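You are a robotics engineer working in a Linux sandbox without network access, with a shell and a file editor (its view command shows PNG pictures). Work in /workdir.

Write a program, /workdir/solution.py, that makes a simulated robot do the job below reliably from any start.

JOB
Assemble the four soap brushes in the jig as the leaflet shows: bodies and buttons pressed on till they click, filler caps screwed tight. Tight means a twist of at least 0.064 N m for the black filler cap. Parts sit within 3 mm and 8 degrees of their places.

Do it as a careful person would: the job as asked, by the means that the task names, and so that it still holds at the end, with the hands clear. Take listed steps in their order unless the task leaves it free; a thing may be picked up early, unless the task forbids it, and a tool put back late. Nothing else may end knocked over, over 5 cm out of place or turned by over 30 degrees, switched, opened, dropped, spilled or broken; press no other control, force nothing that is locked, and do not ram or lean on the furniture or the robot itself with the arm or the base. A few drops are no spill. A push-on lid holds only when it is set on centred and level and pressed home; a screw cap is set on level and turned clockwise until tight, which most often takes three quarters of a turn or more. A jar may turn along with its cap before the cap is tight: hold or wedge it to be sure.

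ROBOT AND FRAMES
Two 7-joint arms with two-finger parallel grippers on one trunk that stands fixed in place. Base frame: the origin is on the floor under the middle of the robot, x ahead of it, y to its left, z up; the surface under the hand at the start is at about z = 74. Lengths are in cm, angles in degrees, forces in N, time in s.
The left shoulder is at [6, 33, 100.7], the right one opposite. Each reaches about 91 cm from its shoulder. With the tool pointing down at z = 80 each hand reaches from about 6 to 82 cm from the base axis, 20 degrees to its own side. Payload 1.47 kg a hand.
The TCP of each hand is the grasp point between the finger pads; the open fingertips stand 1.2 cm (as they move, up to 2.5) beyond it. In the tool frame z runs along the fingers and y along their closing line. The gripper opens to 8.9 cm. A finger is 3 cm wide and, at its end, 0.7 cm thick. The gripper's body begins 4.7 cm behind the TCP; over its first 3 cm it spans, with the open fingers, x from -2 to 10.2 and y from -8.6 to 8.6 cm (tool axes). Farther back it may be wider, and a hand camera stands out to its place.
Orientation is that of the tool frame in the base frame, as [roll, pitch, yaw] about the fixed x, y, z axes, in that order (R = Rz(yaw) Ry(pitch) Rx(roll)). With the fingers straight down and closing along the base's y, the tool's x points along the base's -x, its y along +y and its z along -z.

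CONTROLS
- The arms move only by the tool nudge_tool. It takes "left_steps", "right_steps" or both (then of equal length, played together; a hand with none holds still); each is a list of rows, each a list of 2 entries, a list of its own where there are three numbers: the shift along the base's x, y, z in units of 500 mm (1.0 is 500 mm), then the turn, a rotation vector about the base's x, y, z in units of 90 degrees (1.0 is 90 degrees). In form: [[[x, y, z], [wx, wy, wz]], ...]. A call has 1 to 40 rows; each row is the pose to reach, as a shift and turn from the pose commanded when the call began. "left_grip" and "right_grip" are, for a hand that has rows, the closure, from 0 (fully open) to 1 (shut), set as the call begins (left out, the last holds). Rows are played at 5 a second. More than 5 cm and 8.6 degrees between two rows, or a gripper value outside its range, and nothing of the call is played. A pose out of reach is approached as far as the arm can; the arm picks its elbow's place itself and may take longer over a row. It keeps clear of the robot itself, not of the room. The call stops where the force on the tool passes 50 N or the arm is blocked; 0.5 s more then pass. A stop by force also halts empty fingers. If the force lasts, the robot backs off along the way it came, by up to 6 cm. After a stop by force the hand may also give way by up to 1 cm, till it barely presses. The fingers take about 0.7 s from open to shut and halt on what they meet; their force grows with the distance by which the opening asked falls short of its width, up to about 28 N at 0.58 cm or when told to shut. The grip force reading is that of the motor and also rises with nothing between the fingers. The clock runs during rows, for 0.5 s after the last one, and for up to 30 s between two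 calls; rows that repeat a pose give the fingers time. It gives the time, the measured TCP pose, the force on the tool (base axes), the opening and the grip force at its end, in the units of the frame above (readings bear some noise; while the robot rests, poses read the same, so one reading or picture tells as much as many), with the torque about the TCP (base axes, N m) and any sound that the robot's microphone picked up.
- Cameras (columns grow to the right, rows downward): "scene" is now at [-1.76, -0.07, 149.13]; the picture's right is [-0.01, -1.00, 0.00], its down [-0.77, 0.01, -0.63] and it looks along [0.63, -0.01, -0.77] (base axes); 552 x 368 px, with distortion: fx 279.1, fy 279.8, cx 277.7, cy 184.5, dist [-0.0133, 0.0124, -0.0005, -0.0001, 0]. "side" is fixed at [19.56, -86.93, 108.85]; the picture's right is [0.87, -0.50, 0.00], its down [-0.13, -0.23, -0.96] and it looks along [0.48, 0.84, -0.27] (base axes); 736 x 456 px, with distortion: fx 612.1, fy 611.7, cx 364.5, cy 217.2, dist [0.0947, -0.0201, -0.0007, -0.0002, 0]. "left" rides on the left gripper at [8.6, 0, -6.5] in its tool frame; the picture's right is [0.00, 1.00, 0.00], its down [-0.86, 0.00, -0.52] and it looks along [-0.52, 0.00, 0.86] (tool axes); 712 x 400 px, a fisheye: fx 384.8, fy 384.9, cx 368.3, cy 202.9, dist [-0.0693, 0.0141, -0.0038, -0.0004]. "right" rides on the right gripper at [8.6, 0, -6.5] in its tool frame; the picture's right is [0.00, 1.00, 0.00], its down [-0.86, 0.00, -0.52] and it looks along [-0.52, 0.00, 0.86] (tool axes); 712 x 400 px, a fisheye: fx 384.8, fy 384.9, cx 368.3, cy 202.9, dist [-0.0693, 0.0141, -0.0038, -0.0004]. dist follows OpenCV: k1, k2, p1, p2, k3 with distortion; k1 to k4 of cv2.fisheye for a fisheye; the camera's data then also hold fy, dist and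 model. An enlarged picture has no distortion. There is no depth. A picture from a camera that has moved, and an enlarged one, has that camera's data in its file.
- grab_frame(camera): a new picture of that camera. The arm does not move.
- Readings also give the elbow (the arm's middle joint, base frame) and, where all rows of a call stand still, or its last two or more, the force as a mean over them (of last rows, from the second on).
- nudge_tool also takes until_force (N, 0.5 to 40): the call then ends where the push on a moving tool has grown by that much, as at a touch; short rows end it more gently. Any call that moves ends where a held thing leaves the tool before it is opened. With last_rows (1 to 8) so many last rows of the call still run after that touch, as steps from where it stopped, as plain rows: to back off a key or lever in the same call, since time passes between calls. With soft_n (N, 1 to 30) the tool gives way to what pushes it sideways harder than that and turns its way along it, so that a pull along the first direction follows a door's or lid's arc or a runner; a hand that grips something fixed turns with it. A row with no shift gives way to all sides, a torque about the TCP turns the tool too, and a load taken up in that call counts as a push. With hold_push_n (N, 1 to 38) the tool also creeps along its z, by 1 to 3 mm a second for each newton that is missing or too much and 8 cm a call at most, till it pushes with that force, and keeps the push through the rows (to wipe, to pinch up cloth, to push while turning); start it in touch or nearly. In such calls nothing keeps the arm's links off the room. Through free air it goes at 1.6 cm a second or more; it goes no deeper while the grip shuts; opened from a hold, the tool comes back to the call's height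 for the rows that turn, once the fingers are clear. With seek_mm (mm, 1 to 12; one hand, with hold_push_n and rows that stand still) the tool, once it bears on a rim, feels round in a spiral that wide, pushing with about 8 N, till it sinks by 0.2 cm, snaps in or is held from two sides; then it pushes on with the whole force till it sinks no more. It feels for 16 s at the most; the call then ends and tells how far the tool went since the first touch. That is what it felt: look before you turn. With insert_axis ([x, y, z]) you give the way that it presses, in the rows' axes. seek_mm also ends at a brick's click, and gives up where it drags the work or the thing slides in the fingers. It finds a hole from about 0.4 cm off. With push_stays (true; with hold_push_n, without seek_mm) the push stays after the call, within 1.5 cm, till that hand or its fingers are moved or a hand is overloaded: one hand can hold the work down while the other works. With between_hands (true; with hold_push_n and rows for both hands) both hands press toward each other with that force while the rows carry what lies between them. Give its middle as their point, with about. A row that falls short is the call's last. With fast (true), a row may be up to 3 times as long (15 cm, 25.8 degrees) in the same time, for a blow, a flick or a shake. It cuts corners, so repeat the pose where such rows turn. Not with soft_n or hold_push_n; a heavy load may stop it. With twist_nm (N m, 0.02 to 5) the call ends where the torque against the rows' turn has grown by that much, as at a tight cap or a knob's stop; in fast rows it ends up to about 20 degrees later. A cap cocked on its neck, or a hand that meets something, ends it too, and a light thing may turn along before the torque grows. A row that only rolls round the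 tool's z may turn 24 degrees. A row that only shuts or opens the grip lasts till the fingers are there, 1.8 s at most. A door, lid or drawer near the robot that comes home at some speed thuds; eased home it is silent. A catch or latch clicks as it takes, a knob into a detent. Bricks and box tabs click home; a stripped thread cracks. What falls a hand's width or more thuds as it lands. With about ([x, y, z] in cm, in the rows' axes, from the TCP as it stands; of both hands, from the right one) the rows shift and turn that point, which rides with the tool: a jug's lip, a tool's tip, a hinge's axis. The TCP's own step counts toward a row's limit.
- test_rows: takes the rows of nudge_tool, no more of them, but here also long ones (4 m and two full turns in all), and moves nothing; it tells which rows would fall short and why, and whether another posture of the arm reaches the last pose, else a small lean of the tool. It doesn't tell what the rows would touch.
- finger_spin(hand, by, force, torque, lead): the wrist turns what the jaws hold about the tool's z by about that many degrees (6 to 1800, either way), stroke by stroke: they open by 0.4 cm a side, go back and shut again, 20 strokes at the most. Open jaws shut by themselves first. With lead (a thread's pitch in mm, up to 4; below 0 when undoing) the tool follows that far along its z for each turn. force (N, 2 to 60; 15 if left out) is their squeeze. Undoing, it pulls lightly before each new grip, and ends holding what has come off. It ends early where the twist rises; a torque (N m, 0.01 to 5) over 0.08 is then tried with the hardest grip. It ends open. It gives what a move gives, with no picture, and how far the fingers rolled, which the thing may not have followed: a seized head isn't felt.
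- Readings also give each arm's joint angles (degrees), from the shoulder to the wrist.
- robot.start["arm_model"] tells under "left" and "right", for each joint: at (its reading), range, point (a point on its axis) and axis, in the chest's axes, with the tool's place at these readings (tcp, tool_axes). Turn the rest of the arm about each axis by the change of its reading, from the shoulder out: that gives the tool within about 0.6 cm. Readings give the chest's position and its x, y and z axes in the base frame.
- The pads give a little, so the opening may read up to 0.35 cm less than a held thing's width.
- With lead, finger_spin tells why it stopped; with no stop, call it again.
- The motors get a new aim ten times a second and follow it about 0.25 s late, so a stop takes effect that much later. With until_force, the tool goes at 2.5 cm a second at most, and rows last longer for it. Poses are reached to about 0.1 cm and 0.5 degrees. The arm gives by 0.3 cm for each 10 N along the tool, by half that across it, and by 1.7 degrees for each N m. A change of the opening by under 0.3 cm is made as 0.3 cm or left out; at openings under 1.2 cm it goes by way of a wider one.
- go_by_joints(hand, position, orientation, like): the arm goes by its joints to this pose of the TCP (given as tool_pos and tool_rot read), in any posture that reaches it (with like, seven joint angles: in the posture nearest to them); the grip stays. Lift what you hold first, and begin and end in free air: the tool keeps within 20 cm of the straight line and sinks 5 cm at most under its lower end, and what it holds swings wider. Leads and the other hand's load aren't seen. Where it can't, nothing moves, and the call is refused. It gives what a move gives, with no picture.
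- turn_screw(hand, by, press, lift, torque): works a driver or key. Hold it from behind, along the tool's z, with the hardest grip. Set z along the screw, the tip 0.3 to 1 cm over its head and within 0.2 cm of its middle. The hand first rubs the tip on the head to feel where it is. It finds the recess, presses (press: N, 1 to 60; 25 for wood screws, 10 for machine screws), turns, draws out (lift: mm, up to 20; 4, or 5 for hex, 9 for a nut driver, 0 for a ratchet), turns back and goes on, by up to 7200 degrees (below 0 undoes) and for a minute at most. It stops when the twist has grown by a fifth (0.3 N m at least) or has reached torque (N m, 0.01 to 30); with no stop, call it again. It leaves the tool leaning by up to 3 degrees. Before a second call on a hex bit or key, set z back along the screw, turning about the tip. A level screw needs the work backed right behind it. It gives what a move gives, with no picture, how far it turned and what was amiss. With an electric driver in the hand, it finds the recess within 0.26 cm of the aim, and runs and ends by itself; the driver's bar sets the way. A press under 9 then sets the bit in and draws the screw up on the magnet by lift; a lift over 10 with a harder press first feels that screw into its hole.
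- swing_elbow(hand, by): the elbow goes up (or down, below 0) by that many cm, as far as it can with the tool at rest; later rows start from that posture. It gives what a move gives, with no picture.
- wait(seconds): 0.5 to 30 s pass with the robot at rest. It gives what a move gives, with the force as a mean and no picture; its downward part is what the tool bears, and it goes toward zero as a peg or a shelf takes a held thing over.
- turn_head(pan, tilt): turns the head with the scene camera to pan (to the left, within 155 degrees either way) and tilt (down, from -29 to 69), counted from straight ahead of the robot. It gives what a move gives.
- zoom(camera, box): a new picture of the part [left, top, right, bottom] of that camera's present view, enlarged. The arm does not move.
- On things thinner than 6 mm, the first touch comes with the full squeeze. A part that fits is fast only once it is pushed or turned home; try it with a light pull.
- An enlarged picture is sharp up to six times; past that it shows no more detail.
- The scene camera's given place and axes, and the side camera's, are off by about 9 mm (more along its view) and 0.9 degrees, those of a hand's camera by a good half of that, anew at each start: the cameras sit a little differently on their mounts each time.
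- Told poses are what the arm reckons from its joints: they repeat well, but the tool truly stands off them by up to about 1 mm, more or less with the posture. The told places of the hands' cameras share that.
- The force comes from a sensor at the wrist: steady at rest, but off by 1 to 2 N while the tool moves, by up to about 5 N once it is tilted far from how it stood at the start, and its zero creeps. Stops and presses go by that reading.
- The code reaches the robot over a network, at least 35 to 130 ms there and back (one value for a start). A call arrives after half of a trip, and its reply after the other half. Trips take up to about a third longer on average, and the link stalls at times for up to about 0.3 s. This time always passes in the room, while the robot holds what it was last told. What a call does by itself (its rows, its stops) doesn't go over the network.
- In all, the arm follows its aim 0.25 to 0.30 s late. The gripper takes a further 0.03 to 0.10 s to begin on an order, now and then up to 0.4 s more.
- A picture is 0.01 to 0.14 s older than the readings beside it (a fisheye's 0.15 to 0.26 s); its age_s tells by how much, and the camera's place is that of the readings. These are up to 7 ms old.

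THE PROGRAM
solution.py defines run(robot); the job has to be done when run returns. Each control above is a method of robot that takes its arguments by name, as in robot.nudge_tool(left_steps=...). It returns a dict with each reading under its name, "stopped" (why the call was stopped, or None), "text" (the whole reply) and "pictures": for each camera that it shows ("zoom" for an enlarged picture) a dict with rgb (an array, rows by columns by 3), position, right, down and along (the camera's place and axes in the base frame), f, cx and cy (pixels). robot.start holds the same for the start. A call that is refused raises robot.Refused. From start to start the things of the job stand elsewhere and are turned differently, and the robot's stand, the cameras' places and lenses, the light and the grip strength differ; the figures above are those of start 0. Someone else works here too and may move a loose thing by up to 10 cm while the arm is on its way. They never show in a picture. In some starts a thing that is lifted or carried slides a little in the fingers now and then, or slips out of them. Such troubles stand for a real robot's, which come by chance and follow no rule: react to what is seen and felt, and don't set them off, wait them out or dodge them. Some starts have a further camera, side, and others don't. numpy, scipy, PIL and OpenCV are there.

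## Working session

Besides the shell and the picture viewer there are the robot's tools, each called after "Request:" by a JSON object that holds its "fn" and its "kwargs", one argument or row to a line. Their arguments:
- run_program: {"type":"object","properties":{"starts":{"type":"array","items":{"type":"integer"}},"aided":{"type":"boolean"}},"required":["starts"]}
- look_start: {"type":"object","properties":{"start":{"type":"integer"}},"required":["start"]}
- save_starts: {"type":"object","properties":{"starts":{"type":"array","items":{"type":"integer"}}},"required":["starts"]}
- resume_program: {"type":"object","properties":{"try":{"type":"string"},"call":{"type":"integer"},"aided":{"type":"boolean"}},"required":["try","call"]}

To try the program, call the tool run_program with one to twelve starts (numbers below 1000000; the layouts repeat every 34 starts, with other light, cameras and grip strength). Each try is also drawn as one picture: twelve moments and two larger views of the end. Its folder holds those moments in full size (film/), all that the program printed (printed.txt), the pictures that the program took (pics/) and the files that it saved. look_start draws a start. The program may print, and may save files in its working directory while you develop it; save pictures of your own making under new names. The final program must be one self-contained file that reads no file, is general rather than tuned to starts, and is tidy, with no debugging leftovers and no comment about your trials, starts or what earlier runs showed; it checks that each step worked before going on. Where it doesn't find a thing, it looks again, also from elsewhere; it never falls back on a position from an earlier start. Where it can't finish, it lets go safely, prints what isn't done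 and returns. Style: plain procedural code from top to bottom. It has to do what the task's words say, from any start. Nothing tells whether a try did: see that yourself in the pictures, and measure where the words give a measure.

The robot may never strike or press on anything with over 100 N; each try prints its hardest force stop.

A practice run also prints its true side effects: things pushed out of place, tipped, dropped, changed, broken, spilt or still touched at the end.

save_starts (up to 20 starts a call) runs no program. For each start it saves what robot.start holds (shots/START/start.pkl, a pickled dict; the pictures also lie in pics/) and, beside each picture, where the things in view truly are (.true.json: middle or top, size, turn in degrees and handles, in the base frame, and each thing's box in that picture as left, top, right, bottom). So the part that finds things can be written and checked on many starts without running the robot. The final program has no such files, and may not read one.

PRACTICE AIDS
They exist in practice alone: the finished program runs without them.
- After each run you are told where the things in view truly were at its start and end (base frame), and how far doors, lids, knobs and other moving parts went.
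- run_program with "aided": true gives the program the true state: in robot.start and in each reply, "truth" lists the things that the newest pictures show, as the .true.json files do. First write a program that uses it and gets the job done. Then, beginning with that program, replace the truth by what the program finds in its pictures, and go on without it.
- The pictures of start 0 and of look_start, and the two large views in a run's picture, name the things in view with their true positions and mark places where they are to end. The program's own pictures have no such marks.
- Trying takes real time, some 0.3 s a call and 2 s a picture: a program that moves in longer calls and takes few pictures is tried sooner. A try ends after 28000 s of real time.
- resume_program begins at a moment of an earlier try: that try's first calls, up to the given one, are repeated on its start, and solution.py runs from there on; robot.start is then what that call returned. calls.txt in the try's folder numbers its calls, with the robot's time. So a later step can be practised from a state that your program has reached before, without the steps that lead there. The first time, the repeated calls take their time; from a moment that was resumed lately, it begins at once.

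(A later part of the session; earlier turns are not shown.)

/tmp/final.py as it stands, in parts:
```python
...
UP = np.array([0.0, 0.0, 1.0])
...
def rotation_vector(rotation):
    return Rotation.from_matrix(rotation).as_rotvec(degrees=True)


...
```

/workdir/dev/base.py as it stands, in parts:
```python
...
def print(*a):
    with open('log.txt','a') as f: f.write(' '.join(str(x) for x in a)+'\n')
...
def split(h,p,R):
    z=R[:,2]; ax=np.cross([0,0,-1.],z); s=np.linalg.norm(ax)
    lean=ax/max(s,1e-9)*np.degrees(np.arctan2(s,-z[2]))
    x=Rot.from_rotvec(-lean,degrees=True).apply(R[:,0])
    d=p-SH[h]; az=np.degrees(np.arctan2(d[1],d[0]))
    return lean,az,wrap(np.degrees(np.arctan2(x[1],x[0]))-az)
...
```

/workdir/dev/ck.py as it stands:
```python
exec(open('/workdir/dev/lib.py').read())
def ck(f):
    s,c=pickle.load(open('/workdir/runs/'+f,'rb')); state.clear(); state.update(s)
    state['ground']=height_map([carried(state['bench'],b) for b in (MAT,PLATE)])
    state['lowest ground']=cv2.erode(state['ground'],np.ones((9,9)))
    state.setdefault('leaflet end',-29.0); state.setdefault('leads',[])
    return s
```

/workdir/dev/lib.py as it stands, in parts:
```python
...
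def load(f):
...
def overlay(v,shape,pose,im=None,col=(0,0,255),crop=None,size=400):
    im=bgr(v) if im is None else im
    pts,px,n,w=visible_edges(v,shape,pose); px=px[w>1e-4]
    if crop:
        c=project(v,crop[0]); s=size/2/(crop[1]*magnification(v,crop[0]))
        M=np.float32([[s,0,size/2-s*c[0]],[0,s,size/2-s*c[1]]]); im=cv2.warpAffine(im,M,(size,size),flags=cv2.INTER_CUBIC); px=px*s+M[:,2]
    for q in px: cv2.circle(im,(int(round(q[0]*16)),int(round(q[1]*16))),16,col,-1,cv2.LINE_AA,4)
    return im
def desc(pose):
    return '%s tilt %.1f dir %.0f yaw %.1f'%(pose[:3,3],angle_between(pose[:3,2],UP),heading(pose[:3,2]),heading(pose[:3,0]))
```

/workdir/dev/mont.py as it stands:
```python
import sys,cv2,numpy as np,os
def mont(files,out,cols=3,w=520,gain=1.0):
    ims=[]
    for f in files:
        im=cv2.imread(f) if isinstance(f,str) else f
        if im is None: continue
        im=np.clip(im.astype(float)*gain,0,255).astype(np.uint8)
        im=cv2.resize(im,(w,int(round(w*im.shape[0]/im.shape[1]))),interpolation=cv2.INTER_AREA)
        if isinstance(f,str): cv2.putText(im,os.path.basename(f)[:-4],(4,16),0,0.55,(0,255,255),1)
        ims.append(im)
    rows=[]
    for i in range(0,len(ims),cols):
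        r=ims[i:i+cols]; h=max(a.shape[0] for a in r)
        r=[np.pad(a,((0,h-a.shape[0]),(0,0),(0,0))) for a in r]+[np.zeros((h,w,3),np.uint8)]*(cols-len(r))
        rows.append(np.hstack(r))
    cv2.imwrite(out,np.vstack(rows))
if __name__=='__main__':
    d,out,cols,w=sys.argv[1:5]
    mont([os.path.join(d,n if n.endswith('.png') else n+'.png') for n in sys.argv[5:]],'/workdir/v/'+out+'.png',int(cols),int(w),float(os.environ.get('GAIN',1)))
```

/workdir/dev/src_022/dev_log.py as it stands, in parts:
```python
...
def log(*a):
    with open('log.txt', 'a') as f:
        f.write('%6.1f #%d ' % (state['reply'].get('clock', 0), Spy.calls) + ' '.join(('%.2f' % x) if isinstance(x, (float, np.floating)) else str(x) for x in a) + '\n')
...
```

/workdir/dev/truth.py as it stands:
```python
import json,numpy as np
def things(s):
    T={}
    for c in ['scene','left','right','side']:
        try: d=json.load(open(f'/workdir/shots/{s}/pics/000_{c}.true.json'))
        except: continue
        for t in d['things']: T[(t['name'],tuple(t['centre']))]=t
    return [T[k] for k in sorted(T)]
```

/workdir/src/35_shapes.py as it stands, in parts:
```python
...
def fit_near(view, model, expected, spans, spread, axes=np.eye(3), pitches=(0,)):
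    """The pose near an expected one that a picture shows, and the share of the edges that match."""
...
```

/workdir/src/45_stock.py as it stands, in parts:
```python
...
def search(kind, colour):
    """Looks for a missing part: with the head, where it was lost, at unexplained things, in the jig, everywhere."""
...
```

```bash
cd /workdir; awk '{split($2,a,"#"); if (a[2]>=686 && a[2]<=750) print}' runs/024_start110/log.txt | grep -vE "mount|stage" | cut -c8-170 | head -90; ls runs/024_start110/pics | grep png | tail -50 | tr '\n' ' '
```

```text
#687 hover button right [ 36.53 -22.38  73.97] tilt 0.0 dir -68 yaw -4.8 moved [-0.19 -0.21  0.  ] share 0.89 
#689 down False [ 0.    0.02 -0.02] [-0.1  0.4  0.3]
#690 shut 2.24 27.3 [-0.1  0.3  0.6]
#693 in hand [47.36 -0.76 83.24] tilt 0.3 dir -110 yaw 29.8 moved [ 0.01 -0.02  0.05] share 0.68 
#693 support [50.74  0.85 78.66] tilt 0.0 dir -10 yaw -0.0 moved [-0.06 -0.4   0.  ] share 0.86 
#693       dump d044_seat
#695   above 
#695      push [50.74  0.87 84.11] [-0. -0.  0.] room 1.51 False
#696      push [50.74  0.87 83.88] [-0.   0.3  0.4] room 1.28 False
#697      push [50.75  0.87 83.65] [ 0.1 -0.   0.8] room 1.05 False
#698      push [50.75  0.86 83.55] [-0.2  0.1  0.7] room 0.95 False
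#699      push [50.76  0.86 83.32] [ 0.1 -0.   0.5] room 0.72 False
#700      push [50.75  0.87 83.15] [0.3 0.2 0.7] room 0.55 False
#701      push [50.74  0.89 83.06] [0.1 0.1 0.8] room 0.46 False
#702      push [50.78  0.93 83.05] [-0.3 -0.4  3.7] room 0.45 False
#702 peck button (0, 0) height 0.15 gave way [0.04 0.06] 4.50
#702      push [50.78  0.93 83.05] [-0.3 -0.4  3.7] room 0.45 False
#703      push [50.81  0.95 83.05] [-0.2  0.   6.1] room 0.45 False
#704      push [50.83  0.98 83.03] [-2.2 -1.4 10.7] room 0.43 False
#705      push [50.84  0.99 83.02] [-1.9 -1.  13.4] room 0.42 False
#706      push [50.85  1.04 83.02] [-2.3 -1.1 17.4] room 0.42 False
#707      push [50.87  1.04 83.01] [-1.1 -0.1 18.4] room 0.41 False
#708      push [50.87  1.03 83.01] [-1.1  0.1 18.3] room 0.41 False
#709      push [50.84  0.98 82.99] [ 0.2  1.2 19. ] room 0.39 False
#711       HEARD heard: snap
#713 seated? [50.85  0.96 80.26] tilt 0.6 dir -142 yaw 29.9 off [ 0.07  0.04 -0.04] share 0.89 
#713       dump d045_seated
#715      push [50.82  0.94 84.43] [0. 0. 0.] room 0.96 False
#716      push [50.8   0.98 84.23] [-0.1 -0.2 -0.1] room 0.76 False
#717      push [50.9   0.97 84.07] [-0.9 -0.7  3.4] room 0.60 False
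#718      push [50.9   0.97 84.06] [-0.5  0.2  6. ] room 0.59 False
#719      push [50.9   0.97 84.05] [-0.6 -0.5  8.7] room 0.58 False
#720      push [50.9   1.   84.04] [-1.6 -1.2 11.9] room 0.57 False
#721      push [50.9   1.01 84.02] [-1.6 -1.3 15.6] room 0.55 False
#722      push [50.91  1.   83.99] [-0.79 -0.4  17.8 ] room 0.52 False
#723      push [50.9   1.01 83.98] [-0.69 -1.2  20.8 ] room 0.51 False
#723 pressed right 22 [-0.69 -1.2  20.8 ] height 0.01 False 
#723      push [50.9   1.01 83.98] [-0.69 -1.2  20.8 ] room 0.51 False
#724      push [50.91  1.03 83.98] [-1.79 -1.8  23.7 ] room 0.51 False
#725      push [50.92  1.05 83.97] [-3.39 -2.4  28.1 ] room 0.50 False
#726      push [50.91  1.06 83.98] [-2.89 -1.59 30.6 ] room 0.51 False
#726 pressed right 32 [-2.89 -1.59 30.6 ] height 0.01 False 
#726      push [50.91  1.06 83.98] [-2.89 -1.59 30.6 ] room 0.51 False
#727      push [50.93  1.07 83.98] [-4.09 -2.89 34.  ] room 0.51 False
#728      push [50.94  1.08 83.97] [-3.89 -3.49 36.7 ] room 0.50 False
#729      push [50.95  1.07 83.97] [-4.09 -3.49 40.6 ] room 0.50 False
#729 pressed right 42 [-4.09 -3.49 40.6 ] height -0.00 False 
#732 seated? [50.79  1.16 80.29] tilt 1.1 dir -154 yaw 30.0 off [-0.07  0.2   0.03] share 0.93 
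#732       dump d046_seated
#734      push [50.73  1.17 84.43] [ 0.  0. -0.] room 0.96 False
#735      push [50.72  1.13 84.19] [0.2 0.6 0.2] room 0.72 False
#736      push [50.78  1.2  84.07] [0.2 0.3 2.5] room 0.60 False
#737      push [50.77  1.21 84.06] [ 0.3 -0.2  5.1] room 0.59 False
#738      push [50.78  1.22 84.04] [-1.4 -0.9  9.6] room 0.57 False
#739      push [50.79  1.22 84.03] [-1.   -1.2  12.11] room 0.56 False
#740      push [50.81  1.22 84.02] [-2.8  -1.8  16.91] room 0.55 False
#741      push [50.83  1.22 84.01] [-2.4  -2.1  19.11] room 0.54 False
#742      push [50.83  1.2  84.01] [-1.   -1.3  19.81] room 0.54 False
#743      push [50.83  1.19 84.01] [-0.2  -1.   21.01] room 0.54 False
#743 pressed right 22 [-0.2  -1.   21.01] height 0.04 False 
#743      push [50.83  1.19 84.01] [-0.2  -1.   21.01] room 0.54 False
#744      push [50.83  1.2  84.  ] [-1.1  -2.   24.11] room 0.53 False
#745      push [50.84  1.21 83.99] [-1.9  -3.2  28.42] room 0.52 False
#746      push [50.85  1.2  83.99] [-2.1  -2.6  29.72] room 0.52 False
#747      push [50.86  1.2  83.98] [-2.5  -3.   31.22] room 0.51 False
#747 pressed right 32 [-2.5  -3.   31.22] height 0.01 False 
#747      push [50.86  1.2  83.98] [-2.5  -3.   31.22] room 0.51 False
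#748      push [50.87  1.18 83.97] [-2.5  -2.8  35.12] room 0.50 False
#749      push [50.88  1.19 83.96] [-4.   -3.8  38.42] room 0.49 False
#750      push [50.9   1.2  83.96] [-3.8  -4.5  41.02] room 0.49 False
#750 pressed right 42 [-3.8  -4.5  41.02] height -0.01 False 
365_zoom.png 376_zoom.png 377_zoom.png 380_zoom.png 383_zoom.png 385_zoom.png 391_zoom.png 414_zoom.png 428_zoom.png 435_zoom.png 455_zoom.png 470_zoom.png 471_zoom.png 474_zoom.png 480_zoom.png 499_zoom.png 519_zoom.png 525_zoom.png 545_zoom.png 563_zoom.png 569_zoom.png 587_zoom.png 605_zoom.png 611_zoom.png 627_zoom.png 645_zoom.png 646_zoom.png 649_zoom.png 656_zoom.png 675_zoom.png 691_zoom.png 698_zoom.png 720_zoom.png 738_zoom.png 745_zoom.png 765_zoom.png 784_zoom.png 806_zoom.png 808_zoom.png 814_zoom.png 823_zoom.png 855_zoom.png 910_zoom.png 913_zoom.png 919_zoom.png 938_zoom.png 941_zoom.png 942_zoom.png 945_zoom.png 951_zoom.png 
```

```bash
cd /workdir; python - <<'P'
import glob,re,numpy as np,collections
late=0;tot=0; rows=collections.defaultdict(list)
for d in sorted(glob.glob('runs/017_*')+glob.glob('runs/02[0-4]_*')):
    L=open(d+'/log.txt').read().split('\n'); kind=None
    for i,l in enumerate(L):
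        if 'CHECKPOINT' in l: kind=l.split()[3][:-1]
        if 'heard: snap' in l:
            tot+=1
            if not (' push ' in L[i+1]): late+=1; print('late',d,kind,l[:40],'|',L[i+1][:90])
        m=re.search(r'pressed \w+ (\d+) \[(.*?)\] height (\S+) (\w+)',l)
        if m and kind in('body','button'): rows[kind,m.group(4),m.group(1)].append((float(m.group(3)),d[5:]))
print(late,tot)
for k,v in sorted(rows.items()):
    h=np.array([x[0] for x in v]); print(k,len(v),np.round(np.percentile(h,[0,10,50,90,100]),2), sorted(v)[:8] if k[1]=='False' and k[2]=='42' else '')
P
```

```text
late runs/017_start0 body  446.7 #274       HEARD heard: snap |  448.0 #274       SHORT [0.11 0.2  1.01] [ 0.12 -0.31  0.08] [ 32.   58.5  11.2  51.9 -10.
late runs/017_start0 body  537.5 #352       HEARD heard: snap |  538.3 #352       SHORT [ 0.03 -0.14  1.19] [-0.55 -0.16 -0.25] [25.5 48.4 12.1 70.1 -9.8 
late runs/017_start12 button  940.8 #650       HEARD heard: snap |  941.7 #650       SHORT [ 0.23 -0.05  1.11] [ 0.06 -0.64 -0.11] [ 5.7 35.8  3.3 89.9 -2.9 
late runs/017_start12 button 1044.5 #726       HEARD heard: snap | 1045.4 #726       SHORT [ 0.29 -0.06  1.04] [-0.12 -0.56 -0.07] [16.2 39.7  5.  82.1 -3.8 
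late runs/017_start20 body  623.5 #367       HEARD heard: snap |  624.9 #367       SHORT [ 0.12 -0.23  1.25] [-0.11 -0.01  0.18] [ 22.2  33.4  19.7  97.  -
late runs/017_start20 button 1232.1 #792       HEARD heard: snap | 1233.0 #792       SHORT [ 0.19 -0.27  1.15] [-0.55 -0.79  0.06] [ 17.7  44.7  36.1  84.  -
late runs/017_start21 button  953.7 #681       HEARD heard: snap |  954.5 #681       SHORT [0.33 0.24 1.04] [ 0.34 -0.91 -0.2 ] [ 15.1  24.    9.9 109.3  -5.
late runs/024_start110 button  981.5 #711       HEARD heard: snap |  984.6 #713       mount right [-0.18 -0.12  0.1 ] [58.37  5.31 92.53]
late runs/024_start124 body  584.2 #395       HEARD heard: snap stop |  586.2 #395 pressed left 22 [-0.4  0.1  1. ] height -0.00 True 
9 384
('body', 'False', '22') 145 [-0.17 -0.06  0.    0.06  0.15] 
('body', 'False', '32') 14 [-0.07 -0.01  0.07  0.12  0.2 ] 
('body', 'False', '42') 13 [-0.03 -0.01  0.05  0.07  0.07] [(-0.03, '021_start0'), (-0.02, '021_start0'), (0.01, '017_start2'), (0.01, '021_start0'), (0.03, '020_start6'), (0.03, '021_start0'), (0.05, '020_start18'), (0.05, '020_start6')]
('body', 'True', '22') 37 [-0.21 -0.15 -0.1  -0.06  0.  ] 
('body', 'True', '32') 131 [-0.28 -0.17 -0.11 -0.06 -0.01] 
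('body', 'True', '42') 1 [-0.15 -0.15 -0.15 -0.15 -0.15] 
('button', 'False', '22') 76 [-0.11 -0.05  0.    0.05  0.09] 
('button', 'False', '32') 2 [0.01 0.01 0.01 0.01 0.01] 
('button', 'False', '42') 2 [-0.01 -0.01 -0.   -0.    0.  ] [(-0.01, '024_start110'), (-0.0, '024_start110')]
('button', 'True', '22') 21 [-0.23 -0.17 -0.1  -0.07 -0.04] 
('button', 'True', '32') 74 [-0.2  -0.16 -0.1  -0.06  0.04] 
```

```bash
cd /workdir; cat runs/0[12]*/log.txt | grep -o "HEARD.*" | cut -c1-40 | sort | uniq -c | sort -rn | head; grep -l Traceback runs/017*/log.txt runs/02*/log.txt; cat > dev/near.py <<'P'
import glob,re,sys,numpy as np,collections
S=collections.defaultdict(list); C=collections.Counter(); pecks=collections.Counter()
for d in sorted(glob.glob('/workdir/runs/%s_*'%sys.argv[1])):
    s=d.split('start')[1]; kind='-'; n=0
    for l in open(d+'/log.txt'):
        w=l.split()
        if len(w)<3: continue
        if 'CHECKPOINT' in l: kind=w[3][:-1]; n=0
        m=re.search(r' (hover|in hand|support|seated\?) .*share (\S+)',l)
        if m: S[m.group(1),kind].append((float(m.group(2)),s+w[1]))
        m=re.search(r' hover .*moved \[(.*?)\]',l)
        if m: S['hover shift',kind].append((-round(float(np.linalg.norm(np.array(m.group(1).split(),float))),2),s+w[1]))
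        m=re.search(r' cal \w+ (\S+)',l)
        if m: S['cal','-'].append((-float(m.group(1)),s))
        if ' peck ' in l: n+=1
        if 'RESULT' in l: pecks[kind,n]+=1
        for k in ('WOUND UP','SWING REFUSED','BLOCKED','SHORT','NOT SEATED','NO WAY','GRIP FAILED','LOST','SET DOWN','NO PLAN','RAKE','hand over','wider','CARRY','heard: pop','Traceback'):
            if k in l: C[k]+=1
print(dict(C)); print('pecks',sorted(pecks.items()))
for k,v in sorted(S.items()):
    v.sort(); print(k,len(v),'median',v[len(v)//2][0],v[:4])
P
python dev/near.py 024
```

```text
    485 HEARD heard: snap
     29 HEARD heard: thud
      2 HEARD heard: snap stops so far: 2, the h
      1 HEARD heard: thud stopped in row 5 (left
      1 HEARD heard: snap stopped in row 1 (left
      1 HEARD heard: pop
{'SET DOWN': 10, 'wider': 8, 'WOUND UP': 5, 'CARRY': 4, 'LOST': 4, 'heard: pop': 1}
pecks [(('body', 1), 48), (('button', 1), 46), (('button', 3), 1), (('button', 14), 1), (('cap', 1), 48), (('pad', 1), 46), (('pad', 2), 1), (('pad', 8), 1), (('plunger', 1), 45), (('plunger', 2), 3)]
('cal', '-') 24 median -0.17 [(-0.37, '116'), (-0.29, '106'), (-0.27, '124'), (-0.24, '104')]
('hover', 'body') 52 median 0.85 [(0.14, '118#255'), (0.59, '104#353'), (0.69, '108#267'), (0.7, '112#265')]
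('hover', 'button') 51 median 0.9 [(0.68, '122#648'), (0.75, '112#552'), (0.77, '122#675'), (0.82, '102#725')]
('hover', 'cap') 53 median 0.84 [(0.74, '102#834'), (0.74, '114#1027'), (0.75, '114#960'), (0.77, '102#754')]
('hover', 'pad') 51 median 0.83 [(0.48, '110#176'), (0.67, '104#128'), (0.68, '110#211'), (0.71, '114#304')]
('hover', 'plunger') 49 median 0.86 [(0.68, '110#473'), (0.71, '106#405'), (0.71, '110#557'), (0.72, '110#516')]
('hover shift', 'body') 52 median -0.06 [(-0.19, '118#310'), (-0.13, '112#265'), (-0.12, '114#332'), (-0.12, '118#255')]
('hover shift', 'button') 51 median -0.07 [(-0.28, '110#687'), (-0.26, '110#858'), (-0.21, '106#537'), (-0.21, '110#641')]
('hover shift', 'cap') 53 median -0.08 [(-0.22, '110#965'), (-0.21, '110#1134'), (-0.19, '106#723'), (-0.17, '104#848')]
('hover shift', 'pad') 51 median -0.06 [(-0.16, '110#128'), (-0.15, '112#128'), (-0.14, '112#150'), (-0.13, '108#150')]
('hover shift', 'plunger') 49 median -0.06 [(-0.25, '110#430'), (-0.13, '106#405'), (-0.12, '110#516'), (-0.11, '104#443')]
('in hand', 'body') 48 median 0.79 [(0.7, '120#319'), (0.73, '112#298'), (0.73, '114#425'), (0.74, '104#330')]
('in hand', 'button') 52 median 0.83 [(0.56, '104#681'), (0.58, '104#655'), (0.6, '112#584'), (0.6, '112#612')]
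('in hand', 'cap') 48 median 0.8 [(0.45, '110#1043'), (0.53, '116#721'), (0.56, '110#971'), (0.57, '104#854')]
('in hand', 'pad') 51 median 0.74 [(0.35, '114#134'), (0.37, '114#146'), (0.56, '116#137'), (0.59, '110#217')]
('in hand', 'plunger') 48 median 0.71 [(0.53, '104#407'), (0.53, '108#416'), (0.55, '102#583'), (0.56, '110#563')]
('seated?', 'body') 48 median 0.86 [(0.78, '120#296'), (0.81, '112#317'), (0.83, '110#412'), (0.83, '118#366')]
('seated?', 'button') 51 median 0.93 [(0.88, '116#669'), (0.89, '110#713'), (0.9, '110#625'), (0.9, '122#634')]
('seated?', 'cap') 48 median 0.83 [(0.77, '118#807'), (0.78, '122#805'), (0.79, '102#1094'), (0.79, '102#903')]
('seated?', 'pad') 49 median 0.9 [(0.76, '110#174'), (0.8, '110#245'), (0.81, '102#172'), (0.81, '104#196')]
('seated?', 'plunger') 48 median 0.9 [(0.72, '110#539'), (0.78, '110#578'), (0.87, '110#499'), (0.87, '114#608')]
('support', 'body') 48 median 0.79 [(0.68, '110#300'), (0.7, '104#330'), (0.7, '108#299'), (0.7, '112#298')]
('support', 'button') 52 median 0.89 [(0.27, '110#761'), (0.28, '110#770'), (0.39, '110#801'), (0.77, '108#593')]
('support', 'cap') 48 median 0.9 [(0.84, '120#814'), (0.85, '112#776'), (0.85, '120#883'), (0.86, '106#729')]
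('support', 'plunger') 48 median 0.87 [(0.83, '104#407'), (0.83, '120#390'), (0.84, '104#493'), (0.84, '108#374')]
```

```bash
cd /workdir; awk '{split($2,a,"#"); if (a[2]>=122 && a[2]<=200) print}' runs/024_start114/log.txt | grep -vE "mount|stage| push | above" | cut -c8-190 | head -40; echo; awk '{split($2,a,"#"); if (a[2]>=1125 && a[2]<=1200) print}' runs/024_start110/log.txt | grep -vE "mount|stage| push | above| turn |dump" | cut -c8-190 | head -40; sed -n 1,30p dev/pv.py
```

```text
#122 locate pad green right [ 84.76 -28.65  75.8 ] 1.70 -> [ 84.28 -28.3   74.4 ] tilt 13.9 dir -58 yaw 123.5 share 1.00 
#126 locate plunger white right [ 55.92 -31.79  75.15] 1.70 -> [ 55.78 -31.65  74.03] tilt 0.4 dir -30 yaw -2.0 share 0.91 
#126 CHECKPOINT pad1 call 126 real 464 pics 58
#126 PLAN pad 1 right cost 10.14 True [86.76 -2.44 75.8 ] tool 50.00 point [0.   0.   1.85] in tool [-0.9   0.    2.21]
#128 hover pad right [86.71 -2.39 73.94] tilt 0.0 dir -36 yaw -27.0 moved [-0.05  0.05 -0.01] share 0.89 
#130 down False [-0.03 -0.02 -0.03] [-0.  -0.1 -0.2]
#131 shut 3.2 28.0 [-0.3  0.4  2.1]
#134 in hand, wider 0.35 [63.38 17.79 79.28] tilt 22.0 dir -180 yaw -0.1 0.40
#134 in hand [61.98 17.81 79.07] tilt 0.4 dir -11 yaw 0.0 moved [-0.01  0.01  0.  ] share 0.35 
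#134       dump d003_seat
#143 peck pad (0, 0) height 0.91 gave way [-0.01  0.03] 4.50
#146 in hand, wider 0.37 [63.46 17.81 79.4 ] tilt 24.2 dir 180 yaw -0.5 0.50
#146 in hand [62.02 17.81 79.1 ] tilt 0.5 dir 175 yaw -0.1 moved [ 0.01  0.   -0.02] share 0.37 
#146       dump d004_seat
#155 peck pad (0, 0) height 0.85 gave way [ 0. -0.] 4.50
#165 peck pad (0.16, 0) height 0.85 gave way [-0.03  0.07] 4.50
#176 peck pad (-0.16, 0) height 0.80 gave way [-0.01  0.01] 4.50
#185 peck pad (0, 0.14) height 1.01 gave way [0.01 0.06] 4.50
#195 peck pad (0, -0.14) height 0.72 gave way [-0.01  0.01] 4.50
#198 in hand, wider 0.40 [63.4  17.84 79.14] tilt 17.0 dir -180 yaw -0.4 0.67
#198 in hand [63.4  17.84 79.14] tilt 17.0 dir -180 yaw -0.4 moved [ 1.37 -0.    0.06] share 0.67 
#198       dump d005_seat

#1125 locate cap black right [37.78 -7.46 74.66] 1.70 -> [37.26 -8.73 76.25] tilt 59.4 dir -167 yaw -21.8 share -0.33 
#1129 locate cap black right [ 35.12 -11.08  74.66] 1.70 -> [ 35.24 -11.35  75.64] tilt 178.9 dir -161 yaw 76.1 share 0.90 
#1129 PLAN cap 3 left cost 33.93 False [ 35.22 -11.36  74.66] tool 55.00 point [0.  0.  0.7] in tool [-1.2   0.    2.23]
#1131       swing right [ 33.96 -47.89 102.96] [-30.9 -39.6  -0.6 143.1   5.3  68.1 -33.1]
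#1132       swing left [59.92 24.93 94.04] [  8.6  15.6   0.  101.7  -0.2  62.7   8.7]
#1134 hover cap left [ 35.37 -11.21  75.36] tilt 180.0 dir -111 yaw 18.9 moved [0.15 0.15 0.  ] share 0.86 
#1136 down False [ 0.11 -0.08 -0.02] [-0.2 -0.1  0.1]
#1137 shut 2.13 28.1 [ 0.1 -0.   0.3]
#1138 SET DOWN [38.13  7.96 75.55] tilt 105.2 dir 120 yaw 120.3 26.83
#1152 locate cap black left [37.84  8.53 75.26] 3 -> [39.28  7.93 75.12] tilt 89.9 dir 119 yaw 29.0 share 0.84 
#1156 locate cap black left [38.94  8.54 75.06] 1.70 -> [39.21  8.02 74.95] tilt 90.9 dir 119 yaw 28.8 share 0.87 
#1156 PLAN cap 3 left cost 16.42 False [38.88  8.63 75.06] tool 50.00 point [0.  0.  0.7] in tool [-0.6   0.    2.11]
#1157 WOUND UP left False [38.29  9.71 80.08] [  26.5    0.4    1.2  157.   129.    33.1 -157.1]
#1159       swing left [ 34.07  47.81 102.99] [-31.5 -39.5   0.2 143.    5.6  68.1 -33.3]
#1160       swing left [59.96 24.89 94.07] [  8.2  15.7   0.4 101.5  -0.1  62.9   8.9]
#1162 hover cap left [39.27  7.93 75.06] tilt 90.0 dir 119 yaw 117.4 moved [ 0.06 -0.08  0.  ] share 0.90 
#1164 down False [ 0.03 -0.   -0.01] [-0.1  0.2  0.2]
#1165 shut 2.13 28.2 [-0.3  0.4  0.1]
#1166 SET DOWN [37.95  8.29 74.45] tilt 25.0 dir 121 yaw -60.0 6.90
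#1180 locate cap black left [37.78  8.44 75.02] 3 -> [38.07  7.91 74.04] tilt 1.1 dir 74 yaw 5.8 share 0.85 
#1184 locate cap black left [38.07  7.92 74.66] 1.70 -> [38.1   7.9  74.01] tilt 1.1 dir 161 yaw 1.6 share 0.87 
#1184 PLAN cap 3 left cost 2.80 True [38.09  7.9  74.66] tool 0.00 point [0.  0.  0.7] in tool [0.   0.   2.11]
#1186 hover cap left [38.02  7.95 73.96] tilt 0.0 dir 38 yaw 161.4 moved [-0.07  0.05  0.  ] share 0.85 
#1188 down False [-0.03 -0.01  0.05] [ 0.3 -0.2  0.6]
#1189 shut 2.13 26.9 [ 0.3 -0.3  0.3]
#1192 in hand [58.45 -6.45 83.33] tilt 0.2 dir 18 yaw 15.2 moved [-0.   -0.03  0.02] share 0.73 
#1192 support [51.22 -5.6  78.27] tilt 0.0 dir -125 yaw 0.1 moved [ 0.19 -0.2  -0.  ] share 0.91 
exec(open('/workdir/dev/ck.py').read())
import re,json,copy
def zooms(run):
    d='/workdir/runs/%s/'%run
    calls=[int(l.split()[0]) for l in open(d+'calls.txt') if l.split()[-1]=='zoom']
    P=sorted(glob.glob(d+'pics/*_zoom.png'),key=lambda f:int(os.path.basename(f).split('_')[0]))
    assert len(calls)==len(P),(len(calls),len(P))
    return dict(zip(calls,P))
def zview(f,cam):
    p=json.load(open(f[:-4]+'.json')); p['rgb']=cv2.imread(f)[...,::-1]
    return view_of(cam,p)
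def locate_case(run,call):
    """state at the checkpoint before, the part and views of the locate that was logged at this call"""
    L=open('/workdir/runs/%s/log.txt'%run).read().split('\n'); name='pad0'
    for i,l in enumerate(L):
        if 'CHECKPOINT' in l: name=l.split()[3]
        if re.search(r'#%d locate'%call,l): break
    ck('%s/c_%s.pkl'%(run,name))
    m=re.search(r'locate (\w+) (\w+) (\w+) \[(.*?)\] (\S+)',l); kind,colour,hand=m.group(1,2,3); place=np.array(m.group(4).split(),float)
    prev=[x for x in L[:i] if ' locate ' in x][-1:]
    n=3 if prev and m.group(0) in prev[0] and call-int(re.search(r'#(\d+)',prev[0]).group(1))<=3 else 2
    views=[]
    if os.path.isdir('/workdir/runs/%s/pics'%run) and glob.glob('/workdir/runs/%s/pics/*_zoom.png'%run):
        Z=zooms(run); cs=[c for c in sorted(Z) if c<=call][-n:]
        views=[zview(Z[c],hand) for c in cs]
    part=new_part(kind,colour,place); part['pose'][2,3]+=place[2]-middle_of(part)[2]
    state['parts']=[p for p in state['parts'] if p['placed'] or kind in ROUND and p['kind']!=kind or kind not in ROUND and (p['kind'],p['colour'])!=(kind,colour)]
    return views,part,float(m.group(5)),l
def tile(im,text,n=300):
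    h,w=im.shape[:2]; k=max(h,w); im=cv2.resize(np.pad(im,((0,k-h),(0,k-w),(0,0))),(n,n),interpolation=cv2.INTER_AREA); cv2.putText(im,text,(4,20),0,0.6,(0,255,255),2); return im
```

```bash
cd /workdir; cat dev/ck.py | head -40; grep -h "wider" runs/017*/log.txt runs/02[0-4]*/log.txt | awk '{print $6, $NF}' | sort -n | head -40 | tr '\n' ';'; grep -h "wider" runs/017*/log.txt runs/02[0-4]*/log.txt | wc -l
```

```text
exec(open('/workdir/dev/lib.py').read())
def ck(f):
    s,c=pickle.load(open('/workdir/runs/'+f,'rb')); state.clear(); state.update(s)
    state['ground']=height_map([carried(state['bench'],b) for b in (MAT,PLATE)])
    state['lowest ground']=cv2.erode(state['ground'],np.ones((9,9)))
    state.setdefault('leaflet end',-29.0); state.setdefault('leads',[])
    return s
0.31 0.45;0.35 0.40;0.37 0.50;0.39 0.44;0.40 0.67;0.41 0.60;0.45 0.46;0.46 0.48;0.46 0.52;0.50 0.51;0.50 0.52;0.51 0.50;0.52 0.52;0.52 0.73;0.52 0.93;0.53 0.53;0.53 0.53;0.53 0.56;0.53 0.61;0.53 0.80;0.54 0.45;0.54 0.54;0.54 0.55;0.55 0.53;0.55 0.55;0.55 0.56;0.55 0.57;27
```

```bash
cd /workdir; cat dev/lib.py | head -60; ls runs/024_start114/*.pkl | head -12
```

```text
import sys,glob,os,pickle,time; sys.path.insert(0,'/workdir/dev')
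from mont import mont
from truth import things
for _f in sorted(glob.glob('/workdir/src/[0-9]*.py')): exec(compile(open(_f).read(),_f,'exec'))
np.set_printoptions(precision=2, suppress=True, linewidth=200)
def log(*a): pass
def load(f):
    d=pickle.load(open(f,'rb'))
    for v in d['views']: v['image']=cv2.imdecode(v['image'],1).astype(np.float32)*v['white']
    for p in d['state'].get('parts',[]): p.setdefault('measured',False); p['colour']=ROUND.get(p['kind'],p['colour'])
    if 'part' in d: d['part']['colour']=ROUND.get(d['part']['kind'],d['part']['colour'])
    state.update(d['state']); state.setdefault('busy',None); state.setdefault('leaflet end',-29.0)
    state['ground']=height_map([carried(state['bench'],b) for b in (MAT,PLATE)])
    state['lowest ground']=cv2.erode(state['ground'],np.ones((9,9)))
    return d
def bgr(v,g=1.2): return np.uint8(np.clip(v['image'][...,::-1]*g,0,255)).copy()
def overlay(v,shape,pose,im=None,col=(0,0,255),crop=None,size=400):
    im=bgr(v) if im is None else im
    pts,px,n,w=visible_edges(v,shape,pose); px=px[w>1e-4]
    if crop:
        c=project(v,crop[0]); s=size/2/(crop[1]*magnification(v,crop[0]))
        M=np.float32([[s,0,size/2-s*c[0]],[0,s,size/2-s*c[1]]]); im=cv2.warpAffine(im,M,(size,size),flags=cv2.INTER_CUBIC); px=px*s+M[:,2]
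    for q in px: cv2.circle(im,(int(round(q[0]*16)),int(round(q[1]*16))),16,col,-1,cv2.LINE_AA,4)
    return im
def desc(pose):
    return '%s tilt %.1f dir %.0f yaw %.1f'%(pose[:3,3],angle_between(pose[:3,2],UP),heading(pose[:3,2]),heading(pose[:3,0]))
runs/024_start114/c_body0.pkl
runs/024_start114/c_body1.pkl
runs/024_start114/c_body2.pkl
runs/024_start114/c_body3.pkl
runs/024_start114/c_button0.pkl
runs/024_start114/c_button1.pkl
runs/024_start114/c_button2.pkl
runs/024_start114/c_button3.pkl
runs/024_start114/c_cap0.pkl
runs/024_start114/c_cap1.pkl
runs/024_start114/c_cap2.pkl
runs/024_start114/c_cap3.pkl
```

```bash
cd /workdir; cat > /tmp/t.py <<'P'
exec(open('/workdir/dev/lib.py').read())
ims=[]
for n in ('d003','d004','d005'):
    d=load('/workdir/runs/024_start114/%s_seat.pkl'%n); v=d['views'][0]; m,e=d['things'][0]; axes=d['axes']
    p1,s1=fit_near(v,m,e,(0.3,0,0.7),(0.07,0.03,0.2,0.5,5,0.7),axes,range(-16,17,8))
    p2,s2=fit_near(v,m,e,(0.8,0,0.9),(0.5,0.03,0.5,0.5,20,0.7),axes,range(-40,41,8))
    p3,s3=fit_near(v,m,e,(1.8,0,1.2),(1,0.03,1,0.5,20,0.7),axes,range(-40,41,5))
    print(n,s1,desc(p1),'\n',s2,desc(p2),'\n',s3,desc(p3))
    im=overlay(v,m,p1); im=overlay(v,m,p2,im,(0,255,0)); im=overlay(v,m,p3,im,(0,255,255)); ims.append(cv2.resize(im,(520,int(520*im.shape[0]/im.shape[1]))))
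h=min(i.shape[0] for i in ims); cv2.imwrite('/tmp/v.png',np.hstack([i[:h] for i in ims]))
P
python /tmp/t.py
```

```text
d003 0.35277691912814585 [61.98 17.81 79.07] tilt 0.4 dir -11 yaw 0.0 
 0.4014975139181394 [63.38 17.79 79.28] tilt 22.0 dir -180 yaw -0.1 
 0.41103584321530257 [63.48 17.78 79.31] tilt 24.5 dir -180 yaw -0.1
d004 0.37456210975344995 [62.02 17.81 79.1 ] tilt 0.5 dir 175 yaw -0.1 
 0.5021159277589891 [63.46 17.81 79.4 ] tilt 24.2 dir 180 yaw -0.5 
 0.6148208900915572 [62.78 17.79 79.4 ] tilt 5.3 dir 179 yaw -0.3
d005 0.39578540410718505 [62.04 17.84 79.02] tilt 0.2 dir -174 yaw 0.1 
 0.669652151598515 [63.4  17.84 79.14] tilt 17.0 dir -180 yaw -0.4 
 0.6303249920268907 [62.84 17.81 79.53] tilt 4.4 dir -180 yaw 0.0
```

View /tmp/v.png

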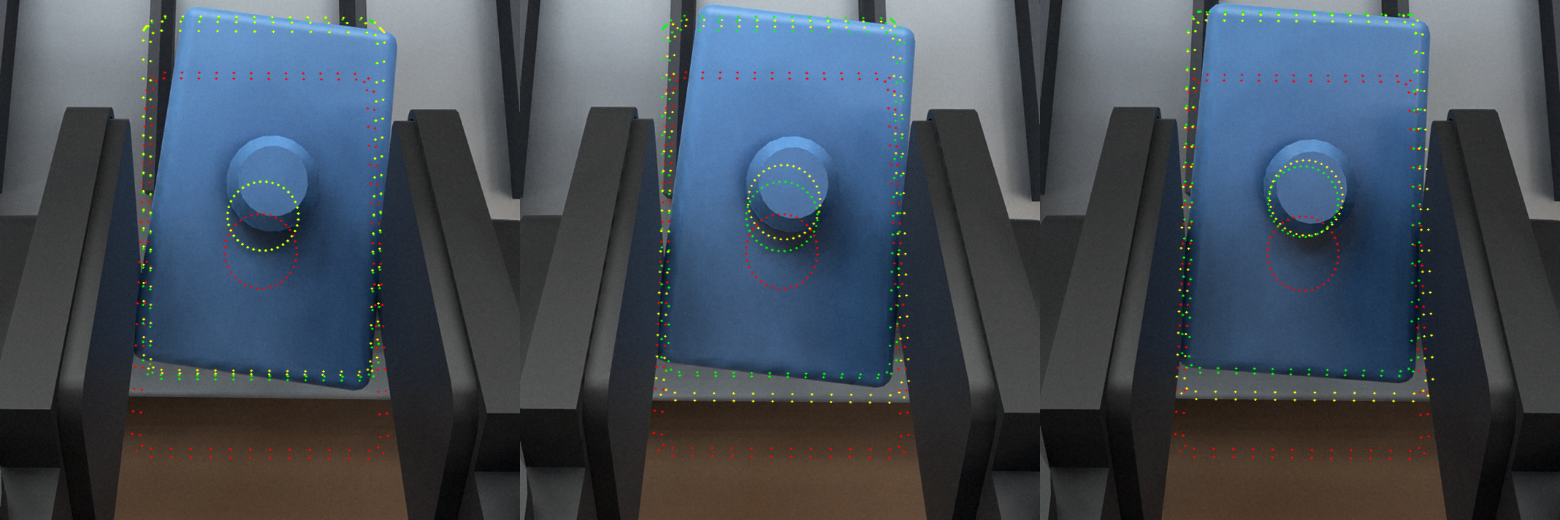

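```bash
cd /workdir; cat > /tmp/t.py <<'P'
exec(open('/workdir/dev/lib.py').read())
import re
ims=[]
for f in sorted(glob.glob('/workdir/runs/02[0-4]*/log.txt')):
    L=open(f).read().split('\n')
    for i,l in enumerate(L):
        if 'wider' in l:
            n=next(x for x in L[i:] if 'dump' in x).split()[-1]
            try: d=load(os.path.dirname(f)+'/%s.pkl'%n)
            except Exception as e: print('skip',n); continue
            v=d['views'][0]; m,e=d['things'][0]; axes=d['axes']
            if 'coloured' not in m: m['coloured']=[]
            p1,s1=fit_near(v,m,e,(0.3,0,0.7),(0.07,0.03,0.2,0.5,5,0.7),axes,range(-16,17,8))
            p2,s2=fit_near(v,m,e,(0.8,0,0.9),(0.5,0.03,0.5,0.5,20,0.7),axes,range(-40,41,8))
            p3,s3=fit_near(v,m,e,(0.8,0,0.9),(0.5,0.1,0.5,3,20,6),axes,range(-40,41,8))
            rel=lambda p:'%s %s'%((p-e)[:3,3]@axes, np.round(rotation_vector(p[:3,:3]@e[:3,:3].T)@axes))
            print(f[14:-8],n[:4],m['kind'],'%.2f %.2f %.2f'%(s1,s2,s3),rel(p2),'|',rel(p3))
P
python /tmp/t.py
```

```text
Traceback (most recent call last):
  File "/tmp/t.py", line 13, in <module>
    p1,s1=fit_near(v,m,e,(0.3,0,0.7),(0.07,0.03,0.2,0.5,5,0.7),axes,range(-16,17,8))
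          ~~~~~~~~^^^^^^^^^^^^^^^^^^^^^^^^^^^^^^^^^^^^^^^^^^^^^^^^^^^^^^^^^^^^^^^^^^
  File "/workdir/src/35_shapes.py", line 235, in fit_near
    starts = [expected] + search_poses([view], model, rotations, middles, 2)
                          ~~~~~~~~~~~~^^^^^^^^^^^^^^^^^^^^^^^^^^^^^^^^^^^^^^
  File "/workdir/src/35_shapes.py", line 162, in search_poses
    _, pixels, normals, weights = visible_edges(view, model, pose)
                                  ~~~~~~~~~~~~~^^^^^^^^^^^^^^^^^^^
  File "/workdir/src/35_shapes.py", line 119, in visible_edges
    if bristles_before(view, model, pose):
       ~~~~~~~~~~~~~~~^^^^^^^^^^^^^^^^^^^
  File "/workdir/src/35_shapes.py", line 101, in bristles_before
    return model["kind"] == "pad" and carried(inverse(pose), view["pose"][:3, 3])[2] < 1.5
           ~~~~~^^^^^^^^
KeyError: 'kind'
```

```bash
cd /workdir; sed -i "s/            if 'coloured' not in m: m\['coloured'\]=\[\]/            m=model_of(d['part']['kind'],d['part']['colour'])/" /tmp/t.py; python /tmp/t.py
```

```text
020_start1 d117 pad 0.52 0.73 0.73 [ 0.53 -0.    0.36] [  0. -21.  -0.] | [ 0.5  -0.07 -0.14] [  0. -16.  -1.]
020_start1 d118 pad 0.49 0.83 0.91 [ 1.4  -0.    0.54] [  0. -40.  -0.] | [ 1.19 -0.07  0.5 ] [ -0. -48.  -2.]
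020_start1 d121 pad 0.53 0.80 0.86 [0.87 0.   0.33] [ -0. -31.   0.] | [ 0.77 -0.04  0.26] [  1. -31.  -3.]
020_start1 d148 plunger 0.51 0.50 0.73 [-0.14 -0.01 -0.04] [ 0.  0. -0.] | [-0.07 -0.12  0.03] [1. 0. 0.]
020_start18 d022 body 0.54 0.55 0.56 [ 0.18 -0.02 -0.17] [-0. -3. -0.] | [ 0.18 -0.03 -0.17] [-0. -3.  0.]
020_start6 d063 plunger 0.46 0.52 0.66 [-0.2  -0.02 -0.14] [ 0. -1. -0.] | [-0.09 -0.13 -0.01] [-1.  0.  0.]
020_start8 d081 body 0.50 0.51 0.52 [ 0.02  0.01 -0.55] [ 0. -5. -0.] | [ 0.03 -0.02 -0.55] [ 1. -5. -0.]
020_start8 d082 body 0.53 0.53 0.54 [ 0.06 -0.01 -0.18] [ 0. -3.  0.] | [ 0.06 -0.   -0.18] [ 0. -3.  0.]
021_start3 d084 pad 0.52 0.93 0.94 [ 0.2   0.01 -0.57] [0. 1. 0.] | [ 0.19  0.01 -0.57] [0. 1. 0.]
022_start37 d036 pad 0.55 0.56 0.72 [-0.14 -0.    0.13] [0. 3. 0.] | [-0.02  0.08  0.24] [3. 2. 0.]
022_start46 d003 pad 0.31 0.45 0.63 [ 0.04 -0.03  0.06] [-0.  7. -0.] | [ 0.9  -0.09  0.22] [ -1. -21.  -4.]
022_start46 d004 pad 0.39 0.44 0.61 [ 0.25 -0.02  0.08] [-0.  0. -0.] | [ 0.94 -0.08  0.35] [ -0. -23.  -4.]
023_start74 d049 plunger 0.50 0.52 0.63 [ 0.06 -0.01  0.11] [-0.  2. -0.] | [-0.01 -0.06  0.01] [ 1.  0. -0.]
023_start74 d051 plunger 0.52 0.52 0.63 [ 0.04 -0.01  0.08] [-0.  1.  0.] | [-0.03 -0.05 -0.03] [ 0. -1.  0.]
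023_start74 d072 cap 0.41 0.60 0.75 [0.19 0.   0.07] [  0. -31.   0.] | [ 0.03 -0.04 -0.12] [  1. -30.   4.]
024_start102 d033 plunger 0.55 0.55 0.73 [-0.   -0.01  0.01] [ 0.  1. -0.] | [-0.05 -0.08 -0.08] [-1.  0.  0.]
024_start104 d024 plunger 0.53 0.53 0.83 [-0.01 -0.02  0.02] [ 0.  1. -0.] | [-0.05 -0.08 -0.04] [ 1.  0. -0.]
024_start108 d025 plunger 0.53 0.61 0.63 [-0.21 -0.01 -0.13] [ 0. -0. -0.] | [-0.15 -0.05 -0.07] [ 0. -0. -0.]
024_start110 d060 cap 0.45 0.46 0.88 [-0.21  0.01 -0.11] [ 0.  3. -0.] | [0.01 0.14 0.06] [ 0. -0.  0.]
024_start114 d003 pad 0.35 0.40 0.67 [ 1.38 -0.01  0.21] [  0. -22.  -0.] | [ 1.47 -0.06  0.48] [ -1. -26.  -3.]
024_start114 d004 pad 0.37 0.50 0.74 [1.45 0.   0.29] [  0. -24.  -0.] | [ 1.5  -0.07  0.39] [ -1. -26.  -3.]
024_start114 d005 pad 0.40 0.67 0.91 [ 1.37 -0.    0.06] [  0. -17.  -0.] | [ 1.13 -0.03 -0.13] [ 2. -8. -4.]
024_start116 d043 cap 0.53 0.56 0.82 [-0.36 -0.02 -0.26] [-0. 11.  0.] | [-0.09 -0.12 -0.09] [-0.  4.  0.]
```

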